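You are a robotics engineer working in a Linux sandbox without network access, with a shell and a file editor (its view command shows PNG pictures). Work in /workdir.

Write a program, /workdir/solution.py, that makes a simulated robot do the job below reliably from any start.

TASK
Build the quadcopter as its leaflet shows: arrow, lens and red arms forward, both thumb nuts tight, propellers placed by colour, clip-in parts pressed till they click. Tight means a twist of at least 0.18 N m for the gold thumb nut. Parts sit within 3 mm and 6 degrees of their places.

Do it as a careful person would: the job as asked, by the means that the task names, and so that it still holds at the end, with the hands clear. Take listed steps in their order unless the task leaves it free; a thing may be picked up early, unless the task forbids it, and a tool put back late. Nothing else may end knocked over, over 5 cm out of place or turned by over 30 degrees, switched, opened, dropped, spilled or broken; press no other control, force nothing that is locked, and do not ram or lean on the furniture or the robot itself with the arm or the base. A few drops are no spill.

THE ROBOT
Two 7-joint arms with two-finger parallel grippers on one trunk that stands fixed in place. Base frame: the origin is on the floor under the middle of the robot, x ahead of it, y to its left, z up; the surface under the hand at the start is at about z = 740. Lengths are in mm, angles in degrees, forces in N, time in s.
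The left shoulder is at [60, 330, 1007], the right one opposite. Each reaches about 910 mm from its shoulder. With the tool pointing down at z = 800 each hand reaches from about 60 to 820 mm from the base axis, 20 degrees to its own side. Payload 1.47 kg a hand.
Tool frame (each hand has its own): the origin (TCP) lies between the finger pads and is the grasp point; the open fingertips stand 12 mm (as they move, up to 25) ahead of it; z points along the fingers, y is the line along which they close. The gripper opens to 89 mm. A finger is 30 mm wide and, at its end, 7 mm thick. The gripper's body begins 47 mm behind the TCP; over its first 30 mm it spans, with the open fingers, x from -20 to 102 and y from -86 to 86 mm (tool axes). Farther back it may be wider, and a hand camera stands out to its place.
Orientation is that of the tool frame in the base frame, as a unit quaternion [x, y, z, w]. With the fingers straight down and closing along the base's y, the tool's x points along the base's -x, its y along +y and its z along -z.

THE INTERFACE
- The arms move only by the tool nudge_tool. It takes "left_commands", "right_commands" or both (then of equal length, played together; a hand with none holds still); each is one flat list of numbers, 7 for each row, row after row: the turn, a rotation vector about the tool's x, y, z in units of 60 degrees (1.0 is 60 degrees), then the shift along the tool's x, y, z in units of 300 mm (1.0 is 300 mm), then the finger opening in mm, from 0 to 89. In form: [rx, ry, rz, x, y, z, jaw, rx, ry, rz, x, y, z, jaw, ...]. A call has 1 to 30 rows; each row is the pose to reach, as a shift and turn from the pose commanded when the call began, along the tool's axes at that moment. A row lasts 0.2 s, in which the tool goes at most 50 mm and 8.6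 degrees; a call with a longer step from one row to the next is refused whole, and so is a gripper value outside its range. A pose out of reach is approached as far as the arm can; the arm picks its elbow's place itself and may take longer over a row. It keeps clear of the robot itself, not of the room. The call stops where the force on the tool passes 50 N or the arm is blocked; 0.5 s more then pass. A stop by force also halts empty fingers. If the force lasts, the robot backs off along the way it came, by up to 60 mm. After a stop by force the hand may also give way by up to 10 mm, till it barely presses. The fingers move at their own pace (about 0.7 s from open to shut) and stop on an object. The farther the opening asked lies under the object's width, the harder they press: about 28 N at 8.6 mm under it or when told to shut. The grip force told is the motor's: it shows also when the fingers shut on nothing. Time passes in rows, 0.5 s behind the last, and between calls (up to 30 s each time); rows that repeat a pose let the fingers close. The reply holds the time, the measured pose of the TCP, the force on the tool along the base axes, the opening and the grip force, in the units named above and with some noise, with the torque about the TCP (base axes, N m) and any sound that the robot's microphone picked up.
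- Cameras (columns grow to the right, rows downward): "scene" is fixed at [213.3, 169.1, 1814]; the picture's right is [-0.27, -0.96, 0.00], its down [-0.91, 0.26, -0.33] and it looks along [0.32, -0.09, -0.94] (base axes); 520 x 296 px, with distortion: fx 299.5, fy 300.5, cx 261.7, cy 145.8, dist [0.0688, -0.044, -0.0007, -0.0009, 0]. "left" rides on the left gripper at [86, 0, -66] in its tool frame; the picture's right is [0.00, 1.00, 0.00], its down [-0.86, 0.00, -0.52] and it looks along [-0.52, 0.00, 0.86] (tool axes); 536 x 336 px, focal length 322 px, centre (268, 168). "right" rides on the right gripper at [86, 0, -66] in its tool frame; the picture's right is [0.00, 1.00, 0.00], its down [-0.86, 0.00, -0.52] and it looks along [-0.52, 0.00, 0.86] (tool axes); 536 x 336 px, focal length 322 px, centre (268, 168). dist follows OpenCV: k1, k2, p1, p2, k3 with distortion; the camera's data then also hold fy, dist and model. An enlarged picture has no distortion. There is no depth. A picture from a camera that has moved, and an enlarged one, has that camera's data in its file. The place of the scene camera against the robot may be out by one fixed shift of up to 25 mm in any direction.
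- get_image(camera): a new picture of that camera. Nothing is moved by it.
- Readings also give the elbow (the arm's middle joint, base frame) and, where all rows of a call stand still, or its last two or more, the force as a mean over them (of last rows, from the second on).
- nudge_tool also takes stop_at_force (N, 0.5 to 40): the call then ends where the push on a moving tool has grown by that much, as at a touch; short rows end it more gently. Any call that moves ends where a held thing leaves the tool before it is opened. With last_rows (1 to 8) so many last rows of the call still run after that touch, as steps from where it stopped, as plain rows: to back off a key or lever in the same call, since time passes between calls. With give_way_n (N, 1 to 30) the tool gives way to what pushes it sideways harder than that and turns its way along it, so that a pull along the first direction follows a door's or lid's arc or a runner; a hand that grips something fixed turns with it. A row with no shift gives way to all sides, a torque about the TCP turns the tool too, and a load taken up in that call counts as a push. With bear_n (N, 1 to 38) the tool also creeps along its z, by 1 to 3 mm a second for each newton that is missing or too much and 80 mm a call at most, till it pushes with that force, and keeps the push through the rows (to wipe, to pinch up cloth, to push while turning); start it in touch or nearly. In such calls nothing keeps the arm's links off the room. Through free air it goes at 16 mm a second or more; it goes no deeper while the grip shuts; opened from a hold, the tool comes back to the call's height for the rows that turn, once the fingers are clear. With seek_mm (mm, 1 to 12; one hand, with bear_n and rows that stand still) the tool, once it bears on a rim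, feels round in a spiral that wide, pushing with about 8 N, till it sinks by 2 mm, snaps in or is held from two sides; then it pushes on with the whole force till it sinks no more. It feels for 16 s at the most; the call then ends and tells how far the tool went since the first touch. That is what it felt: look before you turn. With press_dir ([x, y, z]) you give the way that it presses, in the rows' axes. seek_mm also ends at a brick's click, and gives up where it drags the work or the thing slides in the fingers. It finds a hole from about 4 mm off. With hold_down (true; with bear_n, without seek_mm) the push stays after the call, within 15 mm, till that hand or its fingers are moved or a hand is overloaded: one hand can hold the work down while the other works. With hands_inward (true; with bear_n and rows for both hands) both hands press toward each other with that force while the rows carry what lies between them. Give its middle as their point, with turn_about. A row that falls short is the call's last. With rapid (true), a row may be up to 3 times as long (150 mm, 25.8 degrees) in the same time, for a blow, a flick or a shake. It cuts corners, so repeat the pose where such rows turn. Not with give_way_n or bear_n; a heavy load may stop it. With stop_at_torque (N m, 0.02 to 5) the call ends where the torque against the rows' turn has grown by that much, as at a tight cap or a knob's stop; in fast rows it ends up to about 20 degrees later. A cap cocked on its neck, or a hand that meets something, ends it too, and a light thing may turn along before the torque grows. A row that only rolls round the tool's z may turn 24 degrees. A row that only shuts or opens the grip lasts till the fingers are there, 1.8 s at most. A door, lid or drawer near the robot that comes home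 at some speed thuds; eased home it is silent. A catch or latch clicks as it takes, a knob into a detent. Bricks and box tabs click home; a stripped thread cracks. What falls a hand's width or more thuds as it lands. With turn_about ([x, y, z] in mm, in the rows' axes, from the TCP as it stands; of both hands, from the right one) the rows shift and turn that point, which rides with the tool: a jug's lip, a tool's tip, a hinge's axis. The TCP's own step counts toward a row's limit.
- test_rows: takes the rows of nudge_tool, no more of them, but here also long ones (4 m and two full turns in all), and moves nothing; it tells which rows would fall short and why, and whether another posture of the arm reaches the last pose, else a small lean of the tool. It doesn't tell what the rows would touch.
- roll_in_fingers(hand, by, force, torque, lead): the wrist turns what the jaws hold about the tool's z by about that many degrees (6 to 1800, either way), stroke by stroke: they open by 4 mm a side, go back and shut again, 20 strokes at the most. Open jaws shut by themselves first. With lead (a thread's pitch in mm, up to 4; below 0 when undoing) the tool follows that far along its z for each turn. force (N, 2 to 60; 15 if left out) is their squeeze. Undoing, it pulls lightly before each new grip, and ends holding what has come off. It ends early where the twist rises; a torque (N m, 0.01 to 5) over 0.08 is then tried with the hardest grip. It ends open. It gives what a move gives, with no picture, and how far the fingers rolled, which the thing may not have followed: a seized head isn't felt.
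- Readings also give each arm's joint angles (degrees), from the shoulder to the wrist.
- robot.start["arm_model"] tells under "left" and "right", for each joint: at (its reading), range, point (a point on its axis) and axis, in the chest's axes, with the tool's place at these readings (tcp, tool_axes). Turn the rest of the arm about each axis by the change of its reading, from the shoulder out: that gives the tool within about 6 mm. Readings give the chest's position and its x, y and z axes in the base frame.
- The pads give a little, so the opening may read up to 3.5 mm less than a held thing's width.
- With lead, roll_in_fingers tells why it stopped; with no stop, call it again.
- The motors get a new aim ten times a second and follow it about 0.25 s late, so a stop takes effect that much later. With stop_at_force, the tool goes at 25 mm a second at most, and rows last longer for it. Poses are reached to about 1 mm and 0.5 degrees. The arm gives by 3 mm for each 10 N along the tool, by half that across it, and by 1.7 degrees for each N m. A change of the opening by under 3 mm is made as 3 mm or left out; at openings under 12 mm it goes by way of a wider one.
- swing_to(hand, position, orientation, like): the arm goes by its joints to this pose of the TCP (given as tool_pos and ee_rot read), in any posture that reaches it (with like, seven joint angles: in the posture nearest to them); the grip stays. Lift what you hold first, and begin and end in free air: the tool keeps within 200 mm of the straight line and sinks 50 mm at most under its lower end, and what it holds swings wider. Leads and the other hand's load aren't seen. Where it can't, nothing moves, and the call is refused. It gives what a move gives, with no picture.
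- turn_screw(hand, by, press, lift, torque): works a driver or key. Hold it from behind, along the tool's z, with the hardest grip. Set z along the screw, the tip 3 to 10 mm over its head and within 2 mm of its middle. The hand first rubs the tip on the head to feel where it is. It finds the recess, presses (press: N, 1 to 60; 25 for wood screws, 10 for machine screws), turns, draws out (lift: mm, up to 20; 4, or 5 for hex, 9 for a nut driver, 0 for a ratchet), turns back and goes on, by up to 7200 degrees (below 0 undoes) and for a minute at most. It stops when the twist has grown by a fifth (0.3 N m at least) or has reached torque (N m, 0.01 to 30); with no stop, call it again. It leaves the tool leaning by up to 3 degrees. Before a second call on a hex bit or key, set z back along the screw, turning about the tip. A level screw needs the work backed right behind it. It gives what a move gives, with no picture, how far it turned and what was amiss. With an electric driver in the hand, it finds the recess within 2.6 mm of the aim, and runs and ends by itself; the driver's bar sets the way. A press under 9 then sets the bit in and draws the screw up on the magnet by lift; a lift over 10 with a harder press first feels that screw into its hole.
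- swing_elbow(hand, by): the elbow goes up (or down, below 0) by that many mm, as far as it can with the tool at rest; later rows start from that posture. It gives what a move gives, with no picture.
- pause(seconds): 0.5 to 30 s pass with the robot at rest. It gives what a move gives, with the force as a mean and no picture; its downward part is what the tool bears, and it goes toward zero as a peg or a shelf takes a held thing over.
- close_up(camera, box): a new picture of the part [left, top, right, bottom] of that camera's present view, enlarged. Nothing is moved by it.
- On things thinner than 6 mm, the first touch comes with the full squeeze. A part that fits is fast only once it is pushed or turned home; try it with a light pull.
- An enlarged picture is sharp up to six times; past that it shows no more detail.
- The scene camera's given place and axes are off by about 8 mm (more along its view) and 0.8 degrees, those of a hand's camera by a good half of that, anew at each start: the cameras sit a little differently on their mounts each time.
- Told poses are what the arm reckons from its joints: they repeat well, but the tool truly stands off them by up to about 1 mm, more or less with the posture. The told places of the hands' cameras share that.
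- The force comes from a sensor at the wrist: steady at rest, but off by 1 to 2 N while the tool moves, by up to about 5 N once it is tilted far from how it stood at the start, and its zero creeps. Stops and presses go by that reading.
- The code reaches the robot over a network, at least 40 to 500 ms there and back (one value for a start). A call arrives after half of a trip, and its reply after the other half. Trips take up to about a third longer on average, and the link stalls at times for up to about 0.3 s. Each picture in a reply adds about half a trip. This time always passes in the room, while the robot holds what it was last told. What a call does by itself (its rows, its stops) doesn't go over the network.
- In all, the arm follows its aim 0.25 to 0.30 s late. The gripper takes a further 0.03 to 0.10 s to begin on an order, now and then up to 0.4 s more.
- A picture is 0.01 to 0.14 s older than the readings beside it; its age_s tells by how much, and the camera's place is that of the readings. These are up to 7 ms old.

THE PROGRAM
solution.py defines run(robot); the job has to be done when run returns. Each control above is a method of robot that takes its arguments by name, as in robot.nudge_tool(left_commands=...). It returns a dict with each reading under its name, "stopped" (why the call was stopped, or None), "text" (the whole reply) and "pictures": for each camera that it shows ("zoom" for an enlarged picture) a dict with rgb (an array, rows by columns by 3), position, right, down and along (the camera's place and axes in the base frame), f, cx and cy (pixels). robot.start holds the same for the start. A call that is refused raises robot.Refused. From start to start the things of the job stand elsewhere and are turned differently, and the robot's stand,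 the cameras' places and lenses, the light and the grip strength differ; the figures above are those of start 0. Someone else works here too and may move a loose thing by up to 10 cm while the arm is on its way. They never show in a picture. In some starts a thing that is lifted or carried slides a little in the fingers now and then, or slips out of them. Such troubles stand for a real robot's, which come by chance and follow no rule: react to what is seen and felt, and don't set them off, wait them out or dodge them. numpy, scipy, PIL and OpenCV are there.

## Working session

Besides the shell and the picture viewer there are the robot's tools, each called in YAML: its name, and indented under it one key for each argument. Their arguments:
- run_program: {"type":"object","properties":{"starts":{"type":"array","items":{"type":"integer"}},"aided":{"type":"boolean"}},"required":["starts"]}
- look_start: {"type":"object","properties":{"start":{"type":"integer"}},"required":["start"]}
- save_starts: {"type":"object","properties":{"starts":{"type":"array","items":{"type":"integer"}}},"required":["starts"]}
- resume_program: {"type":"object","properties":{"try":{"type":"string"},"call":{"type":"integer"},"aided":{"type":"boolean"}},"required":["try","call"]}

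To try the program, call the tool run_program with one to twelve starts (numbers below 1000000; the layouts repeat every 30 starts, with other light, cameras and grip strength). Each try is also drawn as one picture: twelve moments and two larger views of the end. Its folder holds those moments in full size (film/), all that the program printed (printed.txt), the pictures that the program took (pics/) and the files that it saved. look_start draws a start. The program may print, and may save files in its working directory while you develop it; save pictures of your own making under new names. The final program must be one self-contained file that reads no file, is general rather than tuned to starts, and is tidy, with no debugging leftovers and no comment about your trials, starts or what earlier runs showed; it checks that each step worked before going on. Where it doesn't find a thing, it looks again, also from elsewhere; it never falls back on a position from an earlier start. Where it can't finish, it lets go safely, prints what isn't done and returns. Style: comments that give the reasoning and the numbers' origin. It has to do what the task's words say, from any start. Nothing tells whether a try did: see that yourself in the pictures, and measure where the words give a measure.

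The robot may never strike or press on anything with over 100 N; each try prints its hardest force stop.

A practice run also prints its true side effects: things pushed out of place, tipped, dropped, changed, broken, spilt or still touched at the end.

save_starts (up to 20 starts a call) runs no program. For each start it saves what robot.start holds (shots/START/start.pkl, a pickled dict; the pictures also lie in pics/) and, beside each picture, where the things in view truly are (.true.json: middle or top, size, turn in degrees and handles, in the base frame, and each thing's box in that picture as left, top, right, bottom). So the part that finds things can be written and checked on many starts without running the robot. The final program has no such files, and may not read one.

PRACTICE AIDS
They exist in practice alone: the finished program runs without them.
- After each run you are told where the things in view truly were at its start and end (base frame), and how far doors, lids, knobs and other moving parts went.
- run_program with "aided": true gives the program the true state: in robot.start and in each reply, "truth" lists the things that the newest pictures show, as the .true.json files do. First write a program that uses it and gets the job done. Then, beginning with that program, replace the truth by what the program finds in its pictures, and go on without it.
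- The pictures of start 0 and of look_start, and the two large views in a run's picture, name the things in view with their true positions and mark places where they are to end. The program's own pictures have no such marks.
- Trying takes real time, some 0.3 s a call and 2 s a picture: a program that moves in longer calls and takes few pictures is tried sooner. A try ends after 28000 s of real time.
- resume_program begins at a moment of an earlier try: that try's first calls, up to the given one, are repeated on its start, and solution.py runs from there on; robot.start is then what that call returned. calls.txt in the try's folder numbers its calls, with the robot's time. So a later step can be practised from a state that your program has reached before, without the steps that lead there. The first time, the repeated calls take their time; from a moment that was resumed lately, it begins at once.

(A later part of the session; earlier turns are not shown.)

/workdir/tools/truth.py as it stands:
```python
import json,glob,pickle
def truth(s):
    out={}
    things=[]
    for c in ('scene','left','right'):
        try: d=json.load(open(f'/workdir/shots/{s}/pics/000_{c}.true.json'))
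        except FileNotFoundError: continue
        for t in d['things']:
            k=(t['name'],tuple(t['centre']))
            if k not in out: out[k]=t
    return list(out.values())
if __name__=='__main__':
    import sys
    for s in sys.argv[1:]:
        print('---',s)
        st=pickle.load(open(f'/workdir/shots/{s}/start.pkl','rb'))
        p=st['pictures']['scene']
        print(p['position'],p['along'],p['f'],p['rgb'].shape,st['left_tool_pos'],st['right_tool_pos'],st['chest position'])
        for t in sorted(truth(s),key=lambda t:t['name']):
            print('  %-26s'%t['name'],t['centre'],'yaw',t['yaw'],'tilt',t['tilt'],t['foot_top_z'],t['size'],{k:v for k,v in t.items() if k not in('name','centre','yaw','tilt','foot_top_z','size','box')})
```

View /workdir/view/m.png

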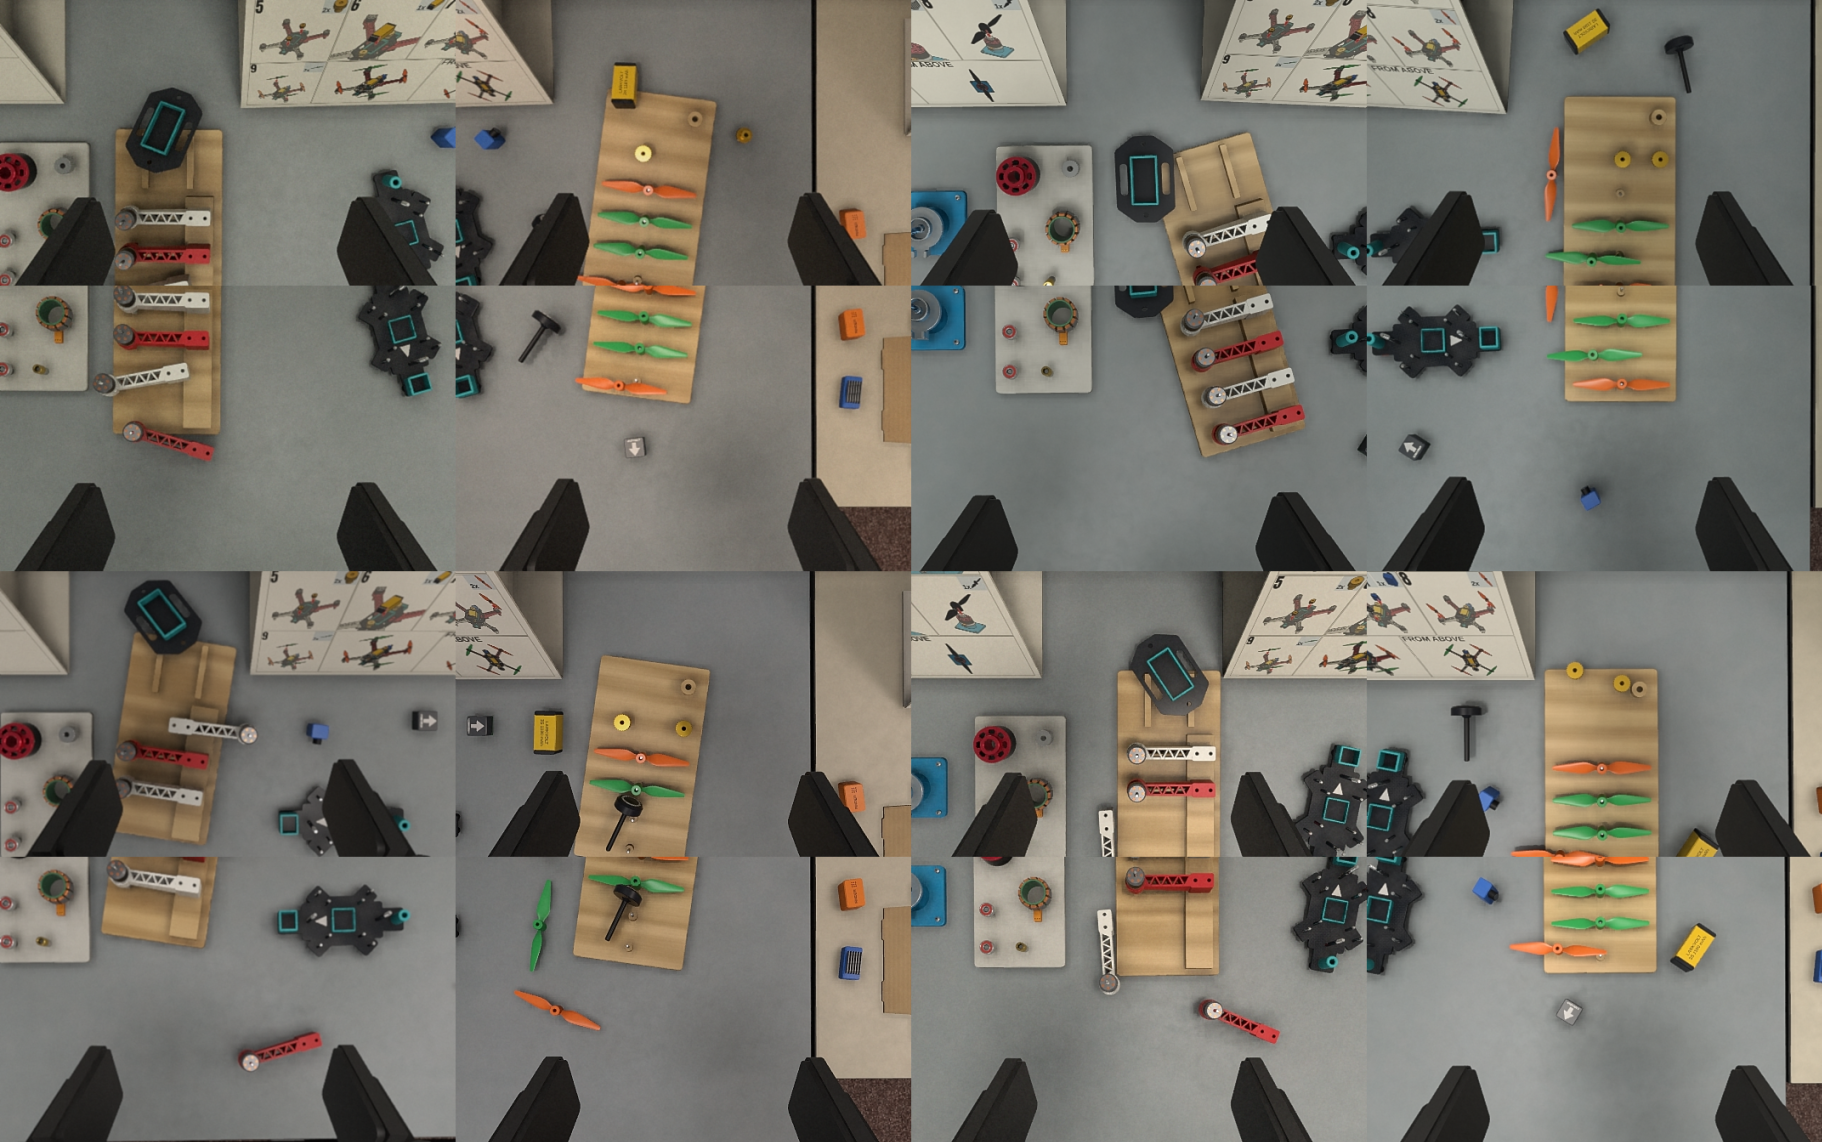

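```bash
cd /workdir; python3 - <<'E'
import cv2,numpy as np,pickle,glob,sys
sys.path.insert(0,'tools')
from truth import truth
from explib import proj
def ref(rgb):
    a=rgb.reshape(-1,3).astype(float); s=(a.max(1)-a.min(1))/(a.max(1)+1)
    k=(s<.2)&(a.max(1)>70); return np.median(a[k],0)
for n in ['Lhub0','Lhub2','Lhub7','Ltop5','Rhub0','Rhub2','Rfc0','Rfc2','Rcam0','Rmast2','Rnutu0','Rnutu2']:
    print(n,ref(pickle.load(open(f'runs/006_start0/{n}.pkl','rb'))['rgb']),end='; ')
print()
for s in range(12):
    out=[]
    for h in('left','right'):
        ps=[pickle.load(open(f'runs/007_start{s}/sv_{h}{k}.pkl','rb')) for k in (0,1)]
        r=ref(ps[0]['rgb']); out.append(f"{r} {ref(ps[1]['rgb'])} f{ps[0]['f']}")
        p=ps[0]; tp,tR=p['tool']; out.append(str(np.round(tR.T@(p['position']-tp),1))+str(np.round(tR.T@p['along'],3)))
    print(s,*out)
import matplotlib
E
```

```text
Lhub0 [136. 139. 131.]; Lhub2 [138. 140. 133.]; Lhub7 [134. 137. 129.]; Ltop5 [111. 115. 108.]; Rhub0 [152. 148. 140.]; Rhub2 [145. 141. 133.]; Rfc0 [156. 150. 141.]; Rfc2 [151. 146. 138.]; Rcam0 [137. 133. 125.]; Rmast2 [169. 164. 155.]; Rnutu0 [145. 140. 132.]; Rnutu2 [145. 140. 133.]; 
0 [122. 124. 117.] [129. 131. 121.] f321.7 [ 86.2  -0.5 -67.2][-0.517  0.     0.856] [134. 130. 122.] [112. 109. 102.] f321.7 [ 85.2  -0.2 -66.6][-0.517  0.     0.856]
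1 [118. 123. 121.] [129. 133. 128.] f321.7 [ 87.    0.7 -66.6][-0.52   0.001  0.854] [116. 122. 119.] [110. 116. 114.] f321.7 [ 86.5   1.1 -66.8][-0.518  0.     0.855]
2 [128. 133. 134.] [121. 125. 125.] f321.7 [ 86.9   1.5 -67. ][-0.517 -0.003  0.856] [132. 138. 139.] [129. 135. 136.] f321.7 [ 86.9   1.5 -66.9][-0.516 -0.003  0.857]
3 [123. 132. 136.] [142. 150. 152.] f321.7 [ 86.2  -0.1 -67.2][-0.518 -0.     0.856] [111. 115. 116.] [112. 117. 117.] f321.7 [ 85.6  -0.6 -67.2][-0.515  0.001  0.857]
4 [138. 139. 138.] [121. 122. 120.] f321.7 [ 85.8  -0.1 -67.8][-0.518 -0.001  0.855] [123. 126. 126.] [114. 117. 117.] f321.7 [ 85.8  -0.5 -67.2][-0.519  0.001  0.855]
5 [126. 127. 124.] [118. 118. 115.] f321.7 [ 87.9   0.3 -66.4][-0.516 -0.001  0.856] [121. 121. 119.] [111. 110. 109.] f321.7 [ 87.7  -0.1 -66.3][-0.517 -0.     0.856]
6 [135. 133. 130.] [121. 119. 114.] f321.7 [ 86.1  -0.2 -67.6][-0.518 -0.002  0.855] [129. 131. 132.] [121. 123. 124.] f321.7 [ 85.5   0.1 -67. ][-0.52  -0.001  0.854]
7 [140. 142. 140.] [127. 127. 124.] f321.7 [ 87.8  -0.6 -65.5][-0.517 -0.001  0.856] [137. 138. 135.] [129. 130. 128.] f321.7 [ 87.9  -0.3 -65.9][-0.517 -0.001  0.856]
8 [139. 139. 134.] [129. 129. 123.] f321.7 [ 86.7   0.8 -66.8][-0.518 -0.004  0.855] [148. 151. 148.] [135. 138. 135.] f321.7 [ 86.1   0.8 -66.7][-0.518 -0.003  0.855]
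9 [140. 144. 148.] [139. 141. 144.] f321.7 [ 86.9   0.9 -66.5][-0.516 -0.001  0.856] [154. 162. 166.] [153. 161. 163.] f321.7 [ 86.8   0.7 -66.2][-0.517  0.001  0.856]
10 [131. 145. 148.] [129. 142. 144.] f321.7 [ 87.3   1.3 -66.5][-0.518 -0.002  0.855] [155. 158. 155.] [147. 150. 146.] f321.7 [ 87.1   0.5 -67. ][-0.518  0.001  0.856]
11 [112. 116. 115.] [112. 115. 113.] f321.7 [ 87.8   1.2 -65.9][-0.517 -0.002  0.856] [141. 136. 130.] [134. 129. 124.] f321.7 [ 87.5   0.2 -65.8][-0.517 -0.001  0.856]Traceback (most recent call last):
  File "<stdin>", line 18, in <module>
ModuleNotFoundError: No module named 'matplotlib'
```

```bash
cd /workdir; python3 - <<'E'
import numpy as np,pickle,glob
from scipy.spatial.transform import Rotation as Rot
np.set_printoptions(precision=2,suppress=True,linewidth=150)
for h in 'LR':
    ps=[pickle.load(open(f,'rb')) for f in sorted(glob.glob(f'runs/006_start0/{h}*.pkl'))]
    A=[];b=[];rv=[]
    for p in ps:
        C=np.array([p['right'],p['down'],p['along']]).T
        A.append(np.hstack([C,np.eye(3)])); b.append(p['position']-p['tool'][0])
        rv.append(Rot.from_matrix(p['tool'][1].T@C))
    A=np.vstack(A);b=np.hstack(b);x=np.linalg.lstsq(A,b,rcond=None)[0]
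    m=Rot.concatenate(rv).mean()
    print(x,m.as_matrix()@x[:3],(A@x-b).reshape(-1,3).std(0)); print(np.round(m.as_matrix(),4).tolist())
    d=np.array([(r*m.inv()).as_rotvec(degrees=True) for r in rv]); print(d.std(0))
    A=np.vstack([p['tool'][1].T for p in ps]); b=np.hstack([p['tool'][1].T@Rot.from_matrix(np.array([p['right'],p['down'],p['along']]).T@m.as_matrix().T@p['tool'][1].T).as_rotvec(degrees=True) for p in ps])
    x=np.linalg.lstsq(A,b,rcond=None)[0]; print('rot bias',x,(A@x-b).std())
    print([ (p['f'],p['cx'],p['cy'],p['rgb'].shape) for p in ps[:3]])
E
```

```text
[   0.01  -39.77 -101.22   -1.22    0.43    0.87] [ 86.38  -0.02 -66.07] [0.15 0.14 0.2 ]
[[0.0005, -0.8559, -0.5171], [1.0, 0.0006, 0.0001], [0.0002, -0.5171, 0.8559]]
[0.05 0.05 0.06]
rot bias [-0.03 -0.03 -0.  ] 0.04477811869186616
[(805.6, 268.0, 168.0, (336, 536, 3)), (805.6, 270.5, 169.3, (336, 536, 3)), (805.6, 268.0, 168.0, (336, 536, 3))]
[   0.03  -39.79 -101.36   -1.29    0.56    0.61] [ 86.47  -0.02 -66.18] [0.17 0.16 0.16]
[[0.0007, -0.8559, -0.5171], [1.0, 0.0007, 0.0003], [0.0001, -0.5171, 0.8559]]
[0.06 0.07 0.04]
rot bias [-0.04 -0.07 -0.01] 0.043480474665951424
[(1008.2, 266.4, 169.6, (336, 536, 3)), (1008.2, 266.4, 166.4, (336, 536, 3)), (1436.7, 263.5, 170.2, (336, 536, 3))]
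```

```bash
mkdir -p /workdir/src; cd /workdir; cat > src/a_geometry.py <<'E'
"""Builds the quadcopter of the leaflet with two arms and their hand cameras."""
import itertools

import cv2
import numpy as np
from scipy.spatial import ConvexHull
from scipy.spatial.transform import Rotation

# ---------------------------------------------------------------------------
# Poses are 4 x 4 matrices; lengths are in mm and angles in degrees.
# ---------------------------------------------------------------------------
X, Y, Z = np.eye(3)


def pose(p=(0, 0, 0), R=None):
    T = np.eye(4)
    T[:3, 3] = p
    if R is not None:
        T[:3, :3] = R
    return T


def shift(x=0.0, y=0.0, z=0.0):
    return pose((x, y, z))


def turn(axis, degrees):
    return pose(R=cv2.Rodrigues(np.radians(degrees) * unit(axis))[0])


def inv(T):
    return pose(-T[:3, :3].T @ T[:3, 3], T[:3, :3].T)


def carry(T, points):
    return np.asarray(points, float) @ T[:3, :3].T + T[:3, 3]


def norm(v):
    return np.linalg.norm(v, axis=-1)


def unit(v):
    v = np.asarray(v, float)
    return v / np.maximum(norm(v), 1e-12)[..., None]


def twist(T):
    """A pose as six numbers: rotation vector (radians), then shift."""
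    return np.r_[Rotation.from_matrix(T[:3, :3]).as_rotvec(), T[:3, 3]]


def untwist(v):
    return pose(v[3:], cv2.Rodrigues(np.array(v[:3], float))[0])


def angle_between(a, b):
    return np.degrees(np.arccos(np.clip(unit(a) @ unit(b), -1, 1)))


def gap(A, B):
    """Distance and angle between two poses."""
    v = twist(inv(A) @ B)
    return norm(v[3:]), np.degrees(norm(v[:3]))


def heading(v):
    return np.degrees(np.arctan2(v[1], v[0]))


def wrap(degrees):
    return (degrees + 180) % 360 - 180


def turned_about(T, point, rotation):
    """T turned about a point, by a rotation given in the outer frame."""
    return pose(point) @ rotation @ pose(-np.asarray(point)) @ T


def swing(a, b):
    """The least rotation that takes direction a to direction b."""
    axis = np.cross(unit(a), unit(b))
    if norm(axis) < 1e-9:
        axis = np.cross(a, X if abs(unit(a)[0]) < 0.9 else Y)
    return turn(axis, angle_between(a, b))


def blend(A, B, share):
    v = twist(inv(A) @ B)
    return A @ untwist(v * share)


class Shape:
    """A union of convex solids, each given as (colour, corner points).

    It serves the vision (outlines and what hides them) and the planning
    (what a finger would touch) alike.
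    """

    def __init__(self, solids):
        self.solids = [(colour, np.asarray(points, float)) for colour, points in solids]
        self.colours = [colour for colour, _ in solids]
        planes, self.first, samples = [], [], []
        for index, (_, points) in enumerate(self.solids):
            hull = ConvexHull(points)
            self.first.append(sum(map(len, planes)))
            _, faces = np.unique(hull.equations.round(4), axis=0, return_index=True)
            planes.append(hull.equations[faces])
            for i, neighbours in enumerate(hull.neighbors):
                for k, j in enumerate(neighbours):
                    n1, n2 = hull.equations[i, :3], hull.equations[j, :3]
                    if j < i or n1 @ n2 > 0.9999:
                        continue
                    a, b = points[np.delete(hull.simplices[i], k)]
                    count = max(1, round(norm(b - a) / 2.0))
                    samples += [np.r_[a + (b - a) * (m + 0.5) / count, unit(b - a), n1, n2,
                                      norm(b - a) / count, index] for m in range(count)]
        self.planes = np.vstack(planes).astype(np.float32)
        # One row for every 2 mm of edge: place, direction, both faces' normals, length, solid.
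        self.edges = np.array(samples)
        self.points = np.vstack([points for _, points in self.solids])
        self.low, self.high = self.points.min(0), self.points.max(0)
        self.middle = (self.low + self.high) / 2
        self.radius = norm(self.points - self.middle).max()

    def cast(self, eye, rays):
        """For each ray from the eye: distance to the first solid hit (or inf) and its index."""
        slope = rays.astype(np.float32) @ self.planes[:, :3].T
        slope[np.abs(slope) < 1e-7] = 1e-7
        along = -(self.planes[:, :3] @ eye + self.planes[:, 3]).astype(np.float32) / slope
        enter = np.maximum.reduceat(np.where(slope < 0, along, -np.inf), self.first, axis=1)
        leave = np.minimum.reduceat(np.where(slope > 0, along, np.inf), self.first, axis=1)
        enter = np.where((enter < leave) & (enter > 0), enter, np.inf)
        return enter.min(1), enter.argmin(1)

    def clearance(self, points):
        """A lower bound of each point's distance from the shape; negative inside."""
        heights = points.astype(np.float32) @ self.planes[:, :3].T + self.planes[:, 3]
        return np.maximum.reduceat(heights, self.first, axis=1).min(1)


def prism(outline, z0, z1):
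    return [(x, y, z) for x, y in outline for z in (z0, z1)]


def rectangle(width, length, x=0.0, y=0.0, corner=0.0):
    """Outline of a rectangle, with rounded corners of that radius."""
    if not corner:
        return [(x + a * width / 2, y + b * length / 2) for a in (-1, 1) for b in (-1, 1)]
    return [(x + a * (width / 2 - corner + corner * np.cos(t)), y + b * (length / 2 - corner + corner * np.sin(t)))
            for a in (-1, 1) for b in (-1, 1) for t in np.radians([0, 30, 60, 90])]


def circle(diameter, x=0.0, y=0.0, sides=20):
    # The polygon is made a little larger, so that it is as often outside the circle as inside.
    r = diameter / 2 * (1 + (np.pi / sides) ** 2 / 3)
    return [(x + r * np.cos(t), y + r * np.sin(t)) for t in np.arange(sides) * 2 * np.pi / sides]


def bevelled(outline, z0, z1, bevel):
    """A prism whose top edge is broken by that much."""
    outline = np.array(outline)
    middle, half = outline.mean(0), np.ptp(outline, axis=0) / 2
    return prism(outline, z0, z1 - bevel) + prism(middle + (outline - middle) * (1 - bevel / half), z1, z1)[::2]


def walls(width, length, thickness, z0, z1, y=0.0):
    """The four walls of an open teal frame with these outer measures."""
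    return [("teal", prism(outline, z0, z1)) for s in (-1, 1) for outline in (
        rectangle(thickness, length, s * (width - thickness) / 2, y),
        rectangle(width, thickness, 0, y + s * (length - thickness) / 2))]
E
cat > src/c_vision.py <<'E'


# ---------------------------------------------------------------------------
# Vision
# ---------------------------------------------------------------------------
def ramp(value, zero, one):
    return np.clip((value - zero) / (one - zero), 0, 1)


def band(value, low, high, soft):
    return np.minimum(ramp(value, low - soft, low + soft), ramp(value, high + soft, high - soft))


# How much a pixel looks like each material, from its hue (degrees), its saturation and its
# brightness, all taken after the bench's grey has been scaled to (1, 1, 1).
LOOKS = {
    "teal": lambda h, s, v: band(h, 160, 196, 5) * ramp(s, 0.18, 0.34) * ramp(v, 0.2, 0.35),
    "green": lambda h, s, v: band(h, 95, 158, 5) * ramp(s, 0.14, 0.3) * ramp(v, 0.2, 0.35),
    "blue": lambda h, s, v: band(h, 203, 245, 5) * ramp(s, 0.25, 0.42) * ramp(v, 0.2, 0.35),
    "red": lambda h, s, v: band(wrap(h), -25, 8, 4) * ramp(s, 0.3, 0.5) * ramp(v, 0.2, 0.35),
    "orange": lambda h, s, v: band(wrap(h), 7, 26, 3) * ramp(s, 0.3, 0.5) * ramp(v, 0.5, 0.8),
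    "gold": lambda h, s, v: band(h, 28, 62, 4) * ramp(s + 0.02 * np.clip(h - 40, 0, 12), 0.62, 0.76) * ramp(v, 0.25, 0.4),
    "white": lambda h, s, v: ramp(s, 0.3, 0.18) * ramp(v, 1.1, 1.3),
    "pale": lambda h, s, v: ramp(s, 0.42, 0.3) * ramp(v, 0.5, 0.7),
    "black": lambda h, s, v: ramp(v, 0.62, 0.42) * ramp(s * v, 0.2, 0.12),
    "grey": lambda h, s, v: ramp(s * v, 0.2, 0.12),
    "hole": lambda h, s, v: ramp(v, 0.9, 0.6),
}


class Picture:
    """A picture with the pose of its camera (axes: right, down, along)."""

    def __init__(self, data, correction, grey):
        self.f, self.centre = data["f"], np.array([data["cx"], data["cy"]])
        axes = np.array([data["right"], data["down"], data["along"]]).T
        self.told = pose(data["position"], Rotation.from_matrix(axes).as_matrix())
        self.camera = self.told @ correction
        self.rgb = data["rgb"].astype(np.float32) / np.float32(grey)
        self.smooth = cv2.GaussianBlur(self.rgb, (0, 0), 0.8)
        self.hsv = cv2.split(cv2.cvtColor(self.smooth, cv2.COLOR_RGB2HSV))
        self.size = np.array(self.rgb.shape[1::-1])
        self.maps = {}
        self.blockers = []

    def likeness(self, colour):
        if colour not in self.maps:
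            self.maps[colour] = LOOKS[colour](*self.hsv).astype(np.float32)
        return self.maps[colour]

    def project(self, points):
        """Pixels (counted so that the first pixel's middle is 0) and depths of base-frame points."""
        local = carry(inv(self.camera), points)
        depth = np.maximum(local[..., 2], 1e-3)
        return local[..., :2] / depth[..., None] * self.f + self.centre - 0.5, depth

    def rays(self, pixels):
        flat = (np.asarray(pixels, float) + 0.5 - self.centre) / self.f
        return unit(np.concatenate([flat, np.ones_like(flat[..., :1])], -1)) @ self.camera[:3, :3].T

    def on_level(self, pixels, z):
        rays, eye = self.rays(pixels), self.camera[:3, 3]
        return eye + rays * ((z - eye[2]) / rays[..., 2:])

    def shows(self, pixels, margin=0):
        return np.all((pixels >= margin) & (pixels <= self.size - 1 - margin), axis=-1)


def sample(image, pixels):
    pixels = pixels.astype(np.float32)
    return cv2.remap(image, pixels[..., 0], pixels[..., 1], cv2.INTER_LINEAR, borderMode=cv2.BORDER_REPLICATE)


def outline(shape, T, picture):
    """The points of a shape where the picture should show a change of colour.

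    These are the rims of its solids as seen from the camera. Two rays, just inside and just
    outside each, tell whether it is in view and which colours meet there.
    """
    eye = carry(inv(T), picture.camera[:3, 3])
    edges = shape.edges
    view = edges[:, :3] - eye
    edges = edges[((view * edges[:, 6:9]).sum(1) < 0) != ((view * edges[:, 9:12]).sum(1) < 0)]
    edges = edges[picture.shows(picture.project(carry(T, edges[:, :3]))[0], 3)]
    view = edges[:, :3] - eye
    across = np.cross(unit(view), edges[:, 3:6])
    length = edges[:, 12] * norm(across)
    across = unit(across) * np.sign((across * (edges[:, 6:9] + edges[:, 9:12])).sum(1))[:, None]
    rays = unit(np.vstack([view - 0.2 * across, view + 0.2 * across]))
    reach, solid = shape.cast(eye, rays)
    colour = np.where(np.isfinite(reach), np.array(shape.colours)[solid], "")
    own = np.array(shape.colours)[edges[:, 13].astype(int)]
    count, distance = len(edges), norm(view)
    keep = (colour[:count] == own) & (reach[:count] > distance - 8) & (colour[count:] != own)
    keep &= np.isin(own, list(LOOKS)) & (length > 0.1) & (reach[count:] > distance - 1.5)
    index = np.flatnonzero(keep)
    for other, place in picture.blockers:
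        into = inv(place) @ T
        # A wider berth here: the other thing's place is known less well than the shape itself.
        beside = unit(np.vstack([view[index] + s * 0.8 * across[index] for s in (-1, 1)]))
        hidden = other.cast(carry(into, eye), beside @ into[:3, :3].T)[0].reshape(2, -1).min(0)
        index = index[hidden > distance[index] - 1]
    return edges[index, :3], across[index], length[index], own[index], colour[count:][index]


def find_edges(shape, T, picture, reach):
    """Seeks each point of the outline within reach (mm) across its edge.

    A find is a plane through the camera in which the point has to lie. Returned are the points
    (shape's frame), the planes' normals (base frame), each point's length of edge and how
    clearly it was found (0 to 1).
    """
    points, across, length, inside, outside = outline(shape, T, picture)
    if not len(points):
        return points, across, length, length
    pixels, depth = picture.project(carry(T, points))
    normal = unit(picture.project(carry(T, points + 0.1 * across))[0] - pixels)
    tangent = normal[:, ::-1] * (1, -1)
    scale = picture.f / np.median(depth)
    half = int(np.clip(reach * scale, 3, 60))
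    side = int(np.clip(0.6 * scale, 2, 4))
    steps = np.arange(-half - side, half + side + 1)
    line = pixels[:, None] + steps[None, :, None] * normal[:, None]
    offsets = [t * tangent[:, None] * np.clip(0.4 * scale, 0.7, 2.5) for t in (-1, 0, 1)]
    # The square root evens out the contrast of dark and bright edges.
    profile = np.sqrt(sum(sample(picture.smooth, line + offset) for offset in offsets) / 3 + 0.02)
    slope = norm(profile[:, side + 1:1 - side] - profile[:, side - 1:-side - 1])
    fits = np.zeros_like(slope)
    for colour, beyond in set(zip(inside, outside)):
        rows = (inside == colour) & (outside == beyond)
        like = sample(picture.likeness(colour), line[rows])
        within, without = like[:, :-2 * side], like[:, 2 * side:]
        if colour in NEUTRAL:
            # Greys can't be told from the bench by their hue; the step's sign has to serve.
            step = (profile[rows, :-2 * side] - profile[rows, 2 * side:]).mean(2) * NEUTRAL[colour]
            fits[rows] = within * (ramp(step, 0.0, 0.06) if NEUTRAL[colour] else 1)
        else:
            fits[rows] = within * (1 - 0.85 * without)
        if beyond in LOOKS:
            fits[rows] *= 0.3 + 0.7 * sample(picture.likeness(beyond), line[rows])[:, 2 * side:]
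    peak = np.zeros_like(slope, bool)
    peak[:, 1:-1] = (slope[:, 1:-1] >= slope[:, :-2]) & (slope[:, 1:-1] > slope[:, 2:])
    clear = peak * fits * slope / (slope + 0.03) * ramp(slope, 0.01, 0.025) * picture.shows(line[:, side:-side], 1)
    best = np.clip((clear * (1 - 0.5 * (steps[side:-side] / half) ** 2)).argmax(1), 1, 2 * half - 1)
    rows = np.arange(len(points))
    a, b, c = (slope[rows, best + k] for k in (-1, 0, 1))
    found = pixels + normal * (best - half + np.clip(0.5 * (a - c) / np.minimum(a - 2 * b + c, -1e-6), -1, 1))[:, None]
    planes = unit(np.cross(picture.rays(found - tangent), picture.rays(found + tangent)))
    planes *= np.sign((planes * (across @ T[:3, :3].T)).sum(1))[:, None]
    return points, planes, length, clear[rows, best]


NEUTRAL = {"white": 1, "black": -1, "hole": -1, "grey": 0, "pale": 0}


class Fit:
    """A fitted pose: T, its information matrix (shape's frame), and the length and share of
    the outline that lies on edges of the pictures."""

    def __init__(self, T, information, matched, expected):
        self.T, self.information = T, information
        self.matched, self.share = matched, matched / max(expected, 1e-6)


def stiffness(degrees, mm):
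    """Information matrix of a pose that is known to within these spreads (one or three each)."""
    return np.diag(np.r_[np.radians(degrees) * np.ones(3), mm * np.ones(3)] ** -2.0)


def fit_pose(shape, T, pictures, prior, reaches=(4, 2, 1)):
    """Moves the shape from T until its outline lies on the pictures' edges.

    prior is the information matrix of the first T, in the shape's frame.
    """
    first = T
    for reach in reaches:
        finds = [(picture, find_edges(shape, T, picture, reach)) for picture in pictures]
        points, planes, length, clear = (np.concatenate([find[k] for _, find in finds]) for k in range(4))
        eyes = np.vstack([np.tile(picture.camera[:3, 3], (len(find[0]), 1)) for picture, find in finds])
        pixel = np.concatenate([norm(carry(T, find[0]) - picture.camera[:3, 3]) / picture.f for picture, find in finds])
        # An edge is good to a third of a pixel, and the models to about 0.15 mm; the errors
        # along 10 mm of one edge are taken to be one and the same.
        spread = np.hypot(0.15, 0.35 * pixel)
        for soften in (0.5, 0.3, 0.15, 0.08):
            miss = ((carry(T, points) - eyes) * planes).sum(1)
            local = planes @ T[:3, :3]
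            J = np.hstack([np.cross(points, local), local])
            weight = clear * length / 10 / spread ** 2 / (1 + (miss / (1.5 * spread + soften * reach)) ** 2) ** 2
            information = (J.T * weight) @ J
            step = np.linalg.solve(information + prior, -(J.T * weight) @ miss - prior @ twist(inv(first) @ T))
            T = T @ untwist(step)
    miss = ((carry(T, points) - eyes) * planes).sum(1)
    matched = (length * ramp(clear, 0.05, 0.3) * ramp(np.abs(miss), 3.5 * spread, 2 * spread)).sum()
    return Fit(T, information, matched, length.sum())
E
cat > tools/dev.py <<'E'
import pickle,glob,sys,os
import numpy as np,cv2
np.set_printoptions(precision=2,suppress=True,linewidth=170)
def load_src(upto='z'):
    ns={}
    for f in sorted(glob.glob('/workdir/src/*.py')):
        if os.path.basename(f)[0]<=upto: exec(compile(open(f).read(),f,'exec'),ns)
    return ns
def pk(f): return pickle.load(open(f,'rb'))
def draw(S,pic,items,sc=2,reach=None):
    im=cv2.resize(np.clip(pic.rgb*140,0,255).astype(np.uint8)[:,:,::-1],None,fx=sc,fy=sc,interpolation=cv2.INTER_CUBIC)
    for shape,T in items:
        P=S['outline'](shape,T,pic)[0]
        px=pic.project(S['carry'](T,P))[0]
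        col=[(255,0,255)]*len(px)
        if reach:
            P,pl,ln,cl=S['find_edges'](shape,T,pic,reach)
            miss=((S['carry'](T,P)-pic.camera[:3,3])*pl).sum(1)
            col=[(0,255,0) if c>.15 and abs(m)<.4 else (0,255,255) if c>.15 else (255,0,255) for c,m in zip(cl,miss)]
        for q,c in zip(px,col): cv2.circle(im,tuple(np.round(((q+.5)*sc-.5)*16).astype(int)),int(16*(1.2 if sc>1 else .6)),c,-1,cv2.LINE_AA,4)
    return im
def ortho(S,pic,T,x0,x1,y0,y1,res=6,grid=10):
    xs=np.arange(x0,x1,1/res); ys=np.arange(y1,y0,-1/res)
    P=np.stack(np.meshgrid(xs,ys)+(np.zeros((len(ys),len(xs))),),-1)
    im=S['sample'](pic.rgb,pic.project(S['carry'](T,P))[0]); im=np.clip(im**.8*150,0,255).astype(np.uint8)[:,:,::-1].copy()
    o=im.copy()
    for x in range(int(np.ceil(x0/grid))*grid,int(x1),grid):
        u=int(round((x-x0)*res)); cv2.line(o,(u,0),(u,im.shape[0]),(0,255,255),1); cv2.putText(im,str(x),(u+1,10),0,.35,(0,255,255),1); cv2.putText(o,str(x),(u+1,10),0,.35,(0,255,255),1)
    for y in range(int(np.ceil(y0/grid))*grid,int(y1),grid):
        v=int(round((y1-y)*res)); cv2.line(o,(0,v),(im.shape[1],v),(0,255,255),1); cv2.putText(im,str(y),(1,v-1),0,.35,(0,255,255),1); cv2.putText(o,str(y),(1,v-1),0,.35,(0,255,255),1)
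    return cv2.addWeighted(im,.7,o,.3,0)
def grid(ims,cols,out='/workdir/view/m.png'):
    H=max(i.shape[0] for i in ims); W=max(i.shape[1] for i in ims); rows=(len(ims)+cols-1)//cols
    o=np.zeros((rows*H,cols*W,3),np.uint8)
    for k,im in enumerate(ims): o[k//cols*H:k//cols*H+im.shape[0],k%cols*W:k%cols*W+im.shape[1]]=im
    cv2.imwrite(out,o)
E
cat > tools/g1.py <<'E'
from dev import *
S=load_src('c'); globals().update(S)
# bootstrap: triangle centroid + teal blob of the centre frame give a first calibration
from scipy.optimize import least_squares
G={'L':(136,139,131),'R':(150,146,138)}
T0=shift(592,53,740)@turn(Z,106)
out={}
for h in 'LR':
    pics=[Picture(pk(f),np.eye(4),G[h]) for f in sorted(glob.glob(f'/workdir/runs/006_start0/{h}hub?.pkl'))]
    obs=[]
    for p in pics:
        m=(p.likeness('teal')>.5).astype(np.uint8)
        cs,hi=cv2.findContours(m,cv2.RETR_EXTERNAL,cv2.CHAIN_APPROX_NONE)
        c0=p.project(carry(T0,[0,0,15]))[0]
        c=min([c for c in cs if len(c)>100],key=lambda c:norm(c[:,0].mean(0)-c0))
        M=cv2.moments(cv2.convexHull(c)); obs.append((M['m10']/M['m00'],M['m01']/M['m00']))
    def res(x):
        r=[]
        for p,o in zip(pics,obs):
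            p.camera=p.told@untwist(x[:6]); r+=list((p.project(x[6:])[0]-o)*270/p.f)
        return np.r_[r,x[:3]/.008*.3,x[3:6]/4*.3]
    r=least_squares(res,np.r_[np.zeros(6),592,53,755]); print(np.degrees(r.x[:3]),r.x[3:],r.fun.std()); out[h]=r.x
    res(r.x)
    if h=='L':
        T=pose(r.x[6:])@turn(Z,106)
        grid([ortho(S,pics[5],T@turn(Z,-90)@shift(z=-2),-110,110,-62,62,7)],1)
pickle.dump(out,open('/workdir/view/cal0.pkl','wb'))
E
cd tools; python3 g1.py
```

```text
[-0.14  0.04  0.09] [  1.37   1.75   0.79 593.29  52.82 753.62] 0.1723334162709098
[-0.11 -0.14 -0.06] [ -2.51   1.64  -0.14 592.86  54.3  754.31] 0.15348947745888422
```

View /workdir/view/m.png

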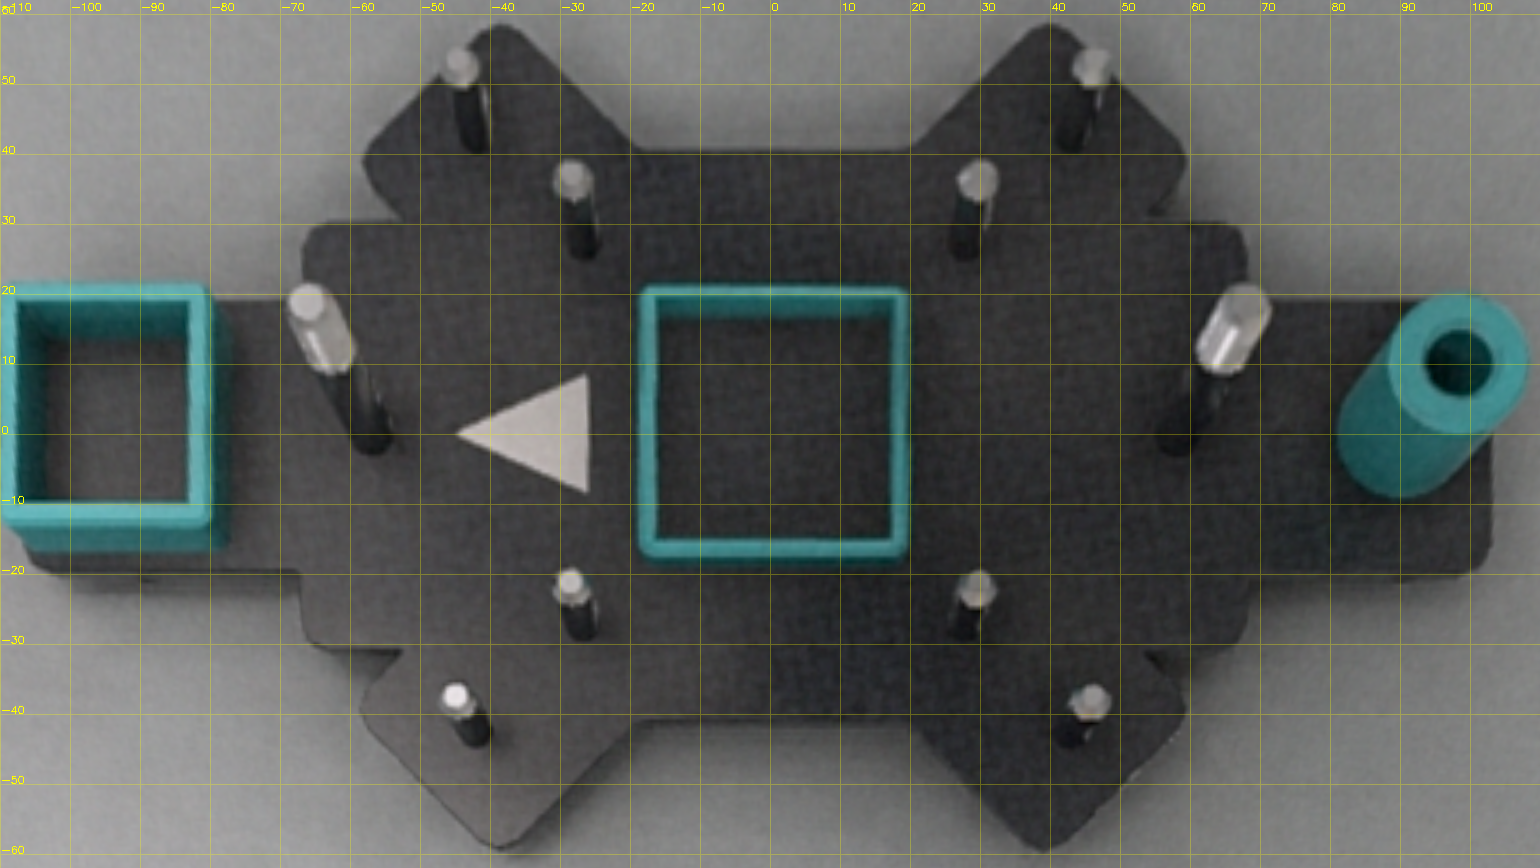

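```bash
cd /workdir/tools; cat > shapefit.py <<'E'
from dev import *
S=load_src('c'); globals().update({k:v for k,v in S.items() if k[:2]!='__'})
from scipy.optimize import least_squares
G={'L':(136,139,131),'R':(150,146,138)}
def pics_of(pat,cal,d='006_start0'):
    out=[]
    for f in sorted(glob.glob(f'/workdir/runs/{d}/{pat}.pkl')):
        h=os.path.basename(f)[0]; p=Picture(pk(f),cal[h],G[h]); p.h=h; p.own=np.zeros(6); out.append(p)
    return out
def shapefit(build,par,free,T,pics,cal,reaches=(3,2,1,.7,.7),calib=False,pose_sig=(20,50),par_sig=3,view_sig=(.05,.3)):
    par=dict(par); p0=np.array([par[k] for k in free]); T0=T
    x=np.r_[p0,np.zeros(6),twist(cal['L']),twist(cal['R']),np.zeros(6*len(pics))]; n=len(free)
    def setup(x):
        q=dict(par); q.update(zip(free,x[:n])); c={'L':untwist(x[n+6:n+12]),'R':untwist(x[n+12:n+18])} if calib else cal
        for i,p in enumerate(pics): p.camera=p.told@c[p.h]@untwist(x[n+18+6*i:n+24+6*i])
        return q,T0@untwist(x[n:n+6]),c
    for reach in reaches:
        q,T,c=setup(x); sh=Shape(build(q)); idx={tuple(e[:3]):int(e[13]) for e in sh.edges}; M=[]
        for p in pics:
            P,pl,ln,cl=find_edges(sh,T,p,reach); k=cl>.15; P,pl,ln,cl=P[k],pl[k],ln[k],cl[k]
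            so=np.array([idx[tuple(a)] for a in P]); ab=[]
            for a,s in zip(P,so):
                V=sh.solids[s][1]; d=norm(V-a); D=norm(V[:,None]-V[None]); e=d[:,None]+d[None]-D+np.eye(len(V))*9+1e-6*D
                i,j=np.unravel_index(e.argmin(),e.shape); off=sum(len(t[1]) for t in sh.solids[:s]); ab.append((off+i,off+j,d[i]/D[i,j]))
            M.append((np.array(ab).reshape(-1,3),pl@p.camera[:3,:3],np.sqrt(ln*cl/4)))
        def res(x,raw=False):
            q,T,c=setup(x); V=np.vstack([np.asarray(s[1],float) for s in build(q)]); r=[]
            for p,(ab,pl,w) in zip(pics,M):
                P=V[ab[:,0].astype(int)]*(1-ab[:,2:])+V[ab[:,1].astype(int)]*ab[:,2:]
                m=(carry(inv(p.camera)@T,P)*pl).sum(1); s=.12+.1*reach
                r.append(m if raw else w*m/np.sqrt(1+(m/s)**2)/.15)
            if raw: return r
            sig=lambda a,b: np.r_[np.radians(a)*np.ones(3),b*np.ones(3)]
            return np.concatenate(r+[(x[:n]-p0)/par_sig,x[n:n+6]/sig(*pose_sig),x[n+6:n+18]/np.tile(sig(.5,5),2),x[n+18:]/np.tile(sig(*view_sig),len(pics))])
        x=least_squares(res,x,x_scale='jac',max_nfev=12).x
    q,T,c=setup(x); r=res(x,True)
    print({k:round(float(q[k]),2) for k in free}); print('T',T[:3,3],'yaw',round(heading(T[:3,0]),2),'z',np.round(T[:3,2],4).tolist(),'mad',[round(float(np.median(np.abs(a))),2) for a in r])
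    print('view shifts rms',x[n+18:].reshape(-1,6)[:,3:].std(0),np.degrees(x[n+18:].reshape(-1,6)[:,:3].std(0)))
    return q,T,c
E
cat > g2.py <<'E'
from shapefit import *
c0=pk('/workdir/view/cal0.pkl'); cal={h:untwist(c0[h][:6]) for h in 'LR'}
def rot(o,a): return carry(turn(Z,a),np.c_[np.array(o),np.zeros(len(o))])[:,:2]
def build(q):
    z=q['z']; s=[('black',prism(o,z-q['t'],z)) for o in (rectangle(q['w1'],60),rectangle(q['w2'],q['l2'],corner=4),rectangle(q['w3'],q['f3']+q['b3'],0,(q['f3']-q['b3'])/2,4),rot(rectangle(q['w4'],q['l4'],corner=4),45),rot(rectangle(q['w4'],q['l4'],corner=4),-45))]
    s+=walls(q['fw'],q['fw'],q['ft'],z,z+q['fh'])+walls(q['cw'],q['cl'],q['ct'],z,z+q['ch'],q['cy'])
    s+=[('teal',prism(circle(q['sd'],0,q['sy']),z,z+q['sh'])),('hole',prism(circle(q['hd'],0,q['sy']),z+q['sh'],z+q['sh']+.02))]
    s+=[('white',prism([(-q['tw'],q['t0']),(q['tw'],q['t0']),(0,q['t1'])],z,z+q['tz']))]
    for a in (45,135,225,315):
        for r in (q['r1'],q['r2']): s.append(('steel',prism(circle(5,r*np.cos(np.radians(a)),r*np.sin(np.radians(a)),8),z,z+q['ph'])))
    for y in (-1,1): s.append(('steel',prism(circle(6,0,y*q['uy'],8),z,47)))
    return s
par=dict(z=12,t=4,w1=82,w2=62,l2=136,w3=40,f3=107,b3=103,w4=30,l4=140,fw=38,ft=2.4,fh=5,cw=32,cl=28,ct=3,ch=12,cy=91,sd=18,sy=-90,sh=22,hd=9,tw=8.5,t0=26,t1=45,tz=.3,r1=38,r2=60,ph=16,uy=57)
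pics=pics_of('?hub?',cal)
T=shift(593,53.5,740)@turn(Z,106)
free=[k for k in par if k not in('z','r1','r2','ph','uy')]
q,T,cal=shapefit(build,par,free,T,pics,cal,calib=True)
for h in cal: print(h,np.degrees(twist(cal[h])[:3]),cal[h][:3,3])
pickle.dump((cal,T),open('/workdir/view/cal1.pkl','wb'))
sh=Shape(build(q)); S['LOOKS']['steel']=S['LOOKS']['grey']
grid([draw(S,pics[i],[(sh,T)],1.6) for i in (1,7,8,11)],2)
E
time python3 g2.py
```

```text
{'t': 3.29, 'w1': 78.48, 'w2': 58.72, 'l2': 129.61, 'w3': 37.07, 'f3': 103.21, 'b3': 98.19, 'w4': 29.16, 'l4': 135.4, 'fw': 35.96, 'ft': 1.78, 'fh': 5.19, 'cw': 32.24, 'cl': 28.04, 'ct': 2.89, 'ch': 9.34, 'cy': 88.6, 'sd': 17.34, 'sy': -85.64, 'sh': 20.98, 'hd': 8.06, 'tw': 8.17, 't0': 25.35, 't1': 43.78, 'tz': 0.84}
T [593.22  53.52 740.41] yaw 105.97 z [-0.0022, 0.0005, 1.0] mad [0.1, 0.08, 0.14, 0.15, 0.12, 0.09, 0.09, 0.09, 0.11, 0.1, 0.09, 0.18, 0.1, 0.1, 0.09]
view shifts rms [0.32 0.28 0.26] [0.03 0.05 0.03]
L [-0.23  0.29  0.07] [ 0.19  1.31 11.52]
R [-0.33 -0.39  0.24] [-1.2   0.45 -1.94]
real	0m21.860s
user	0m36.380s
sys	0m0.287s
```

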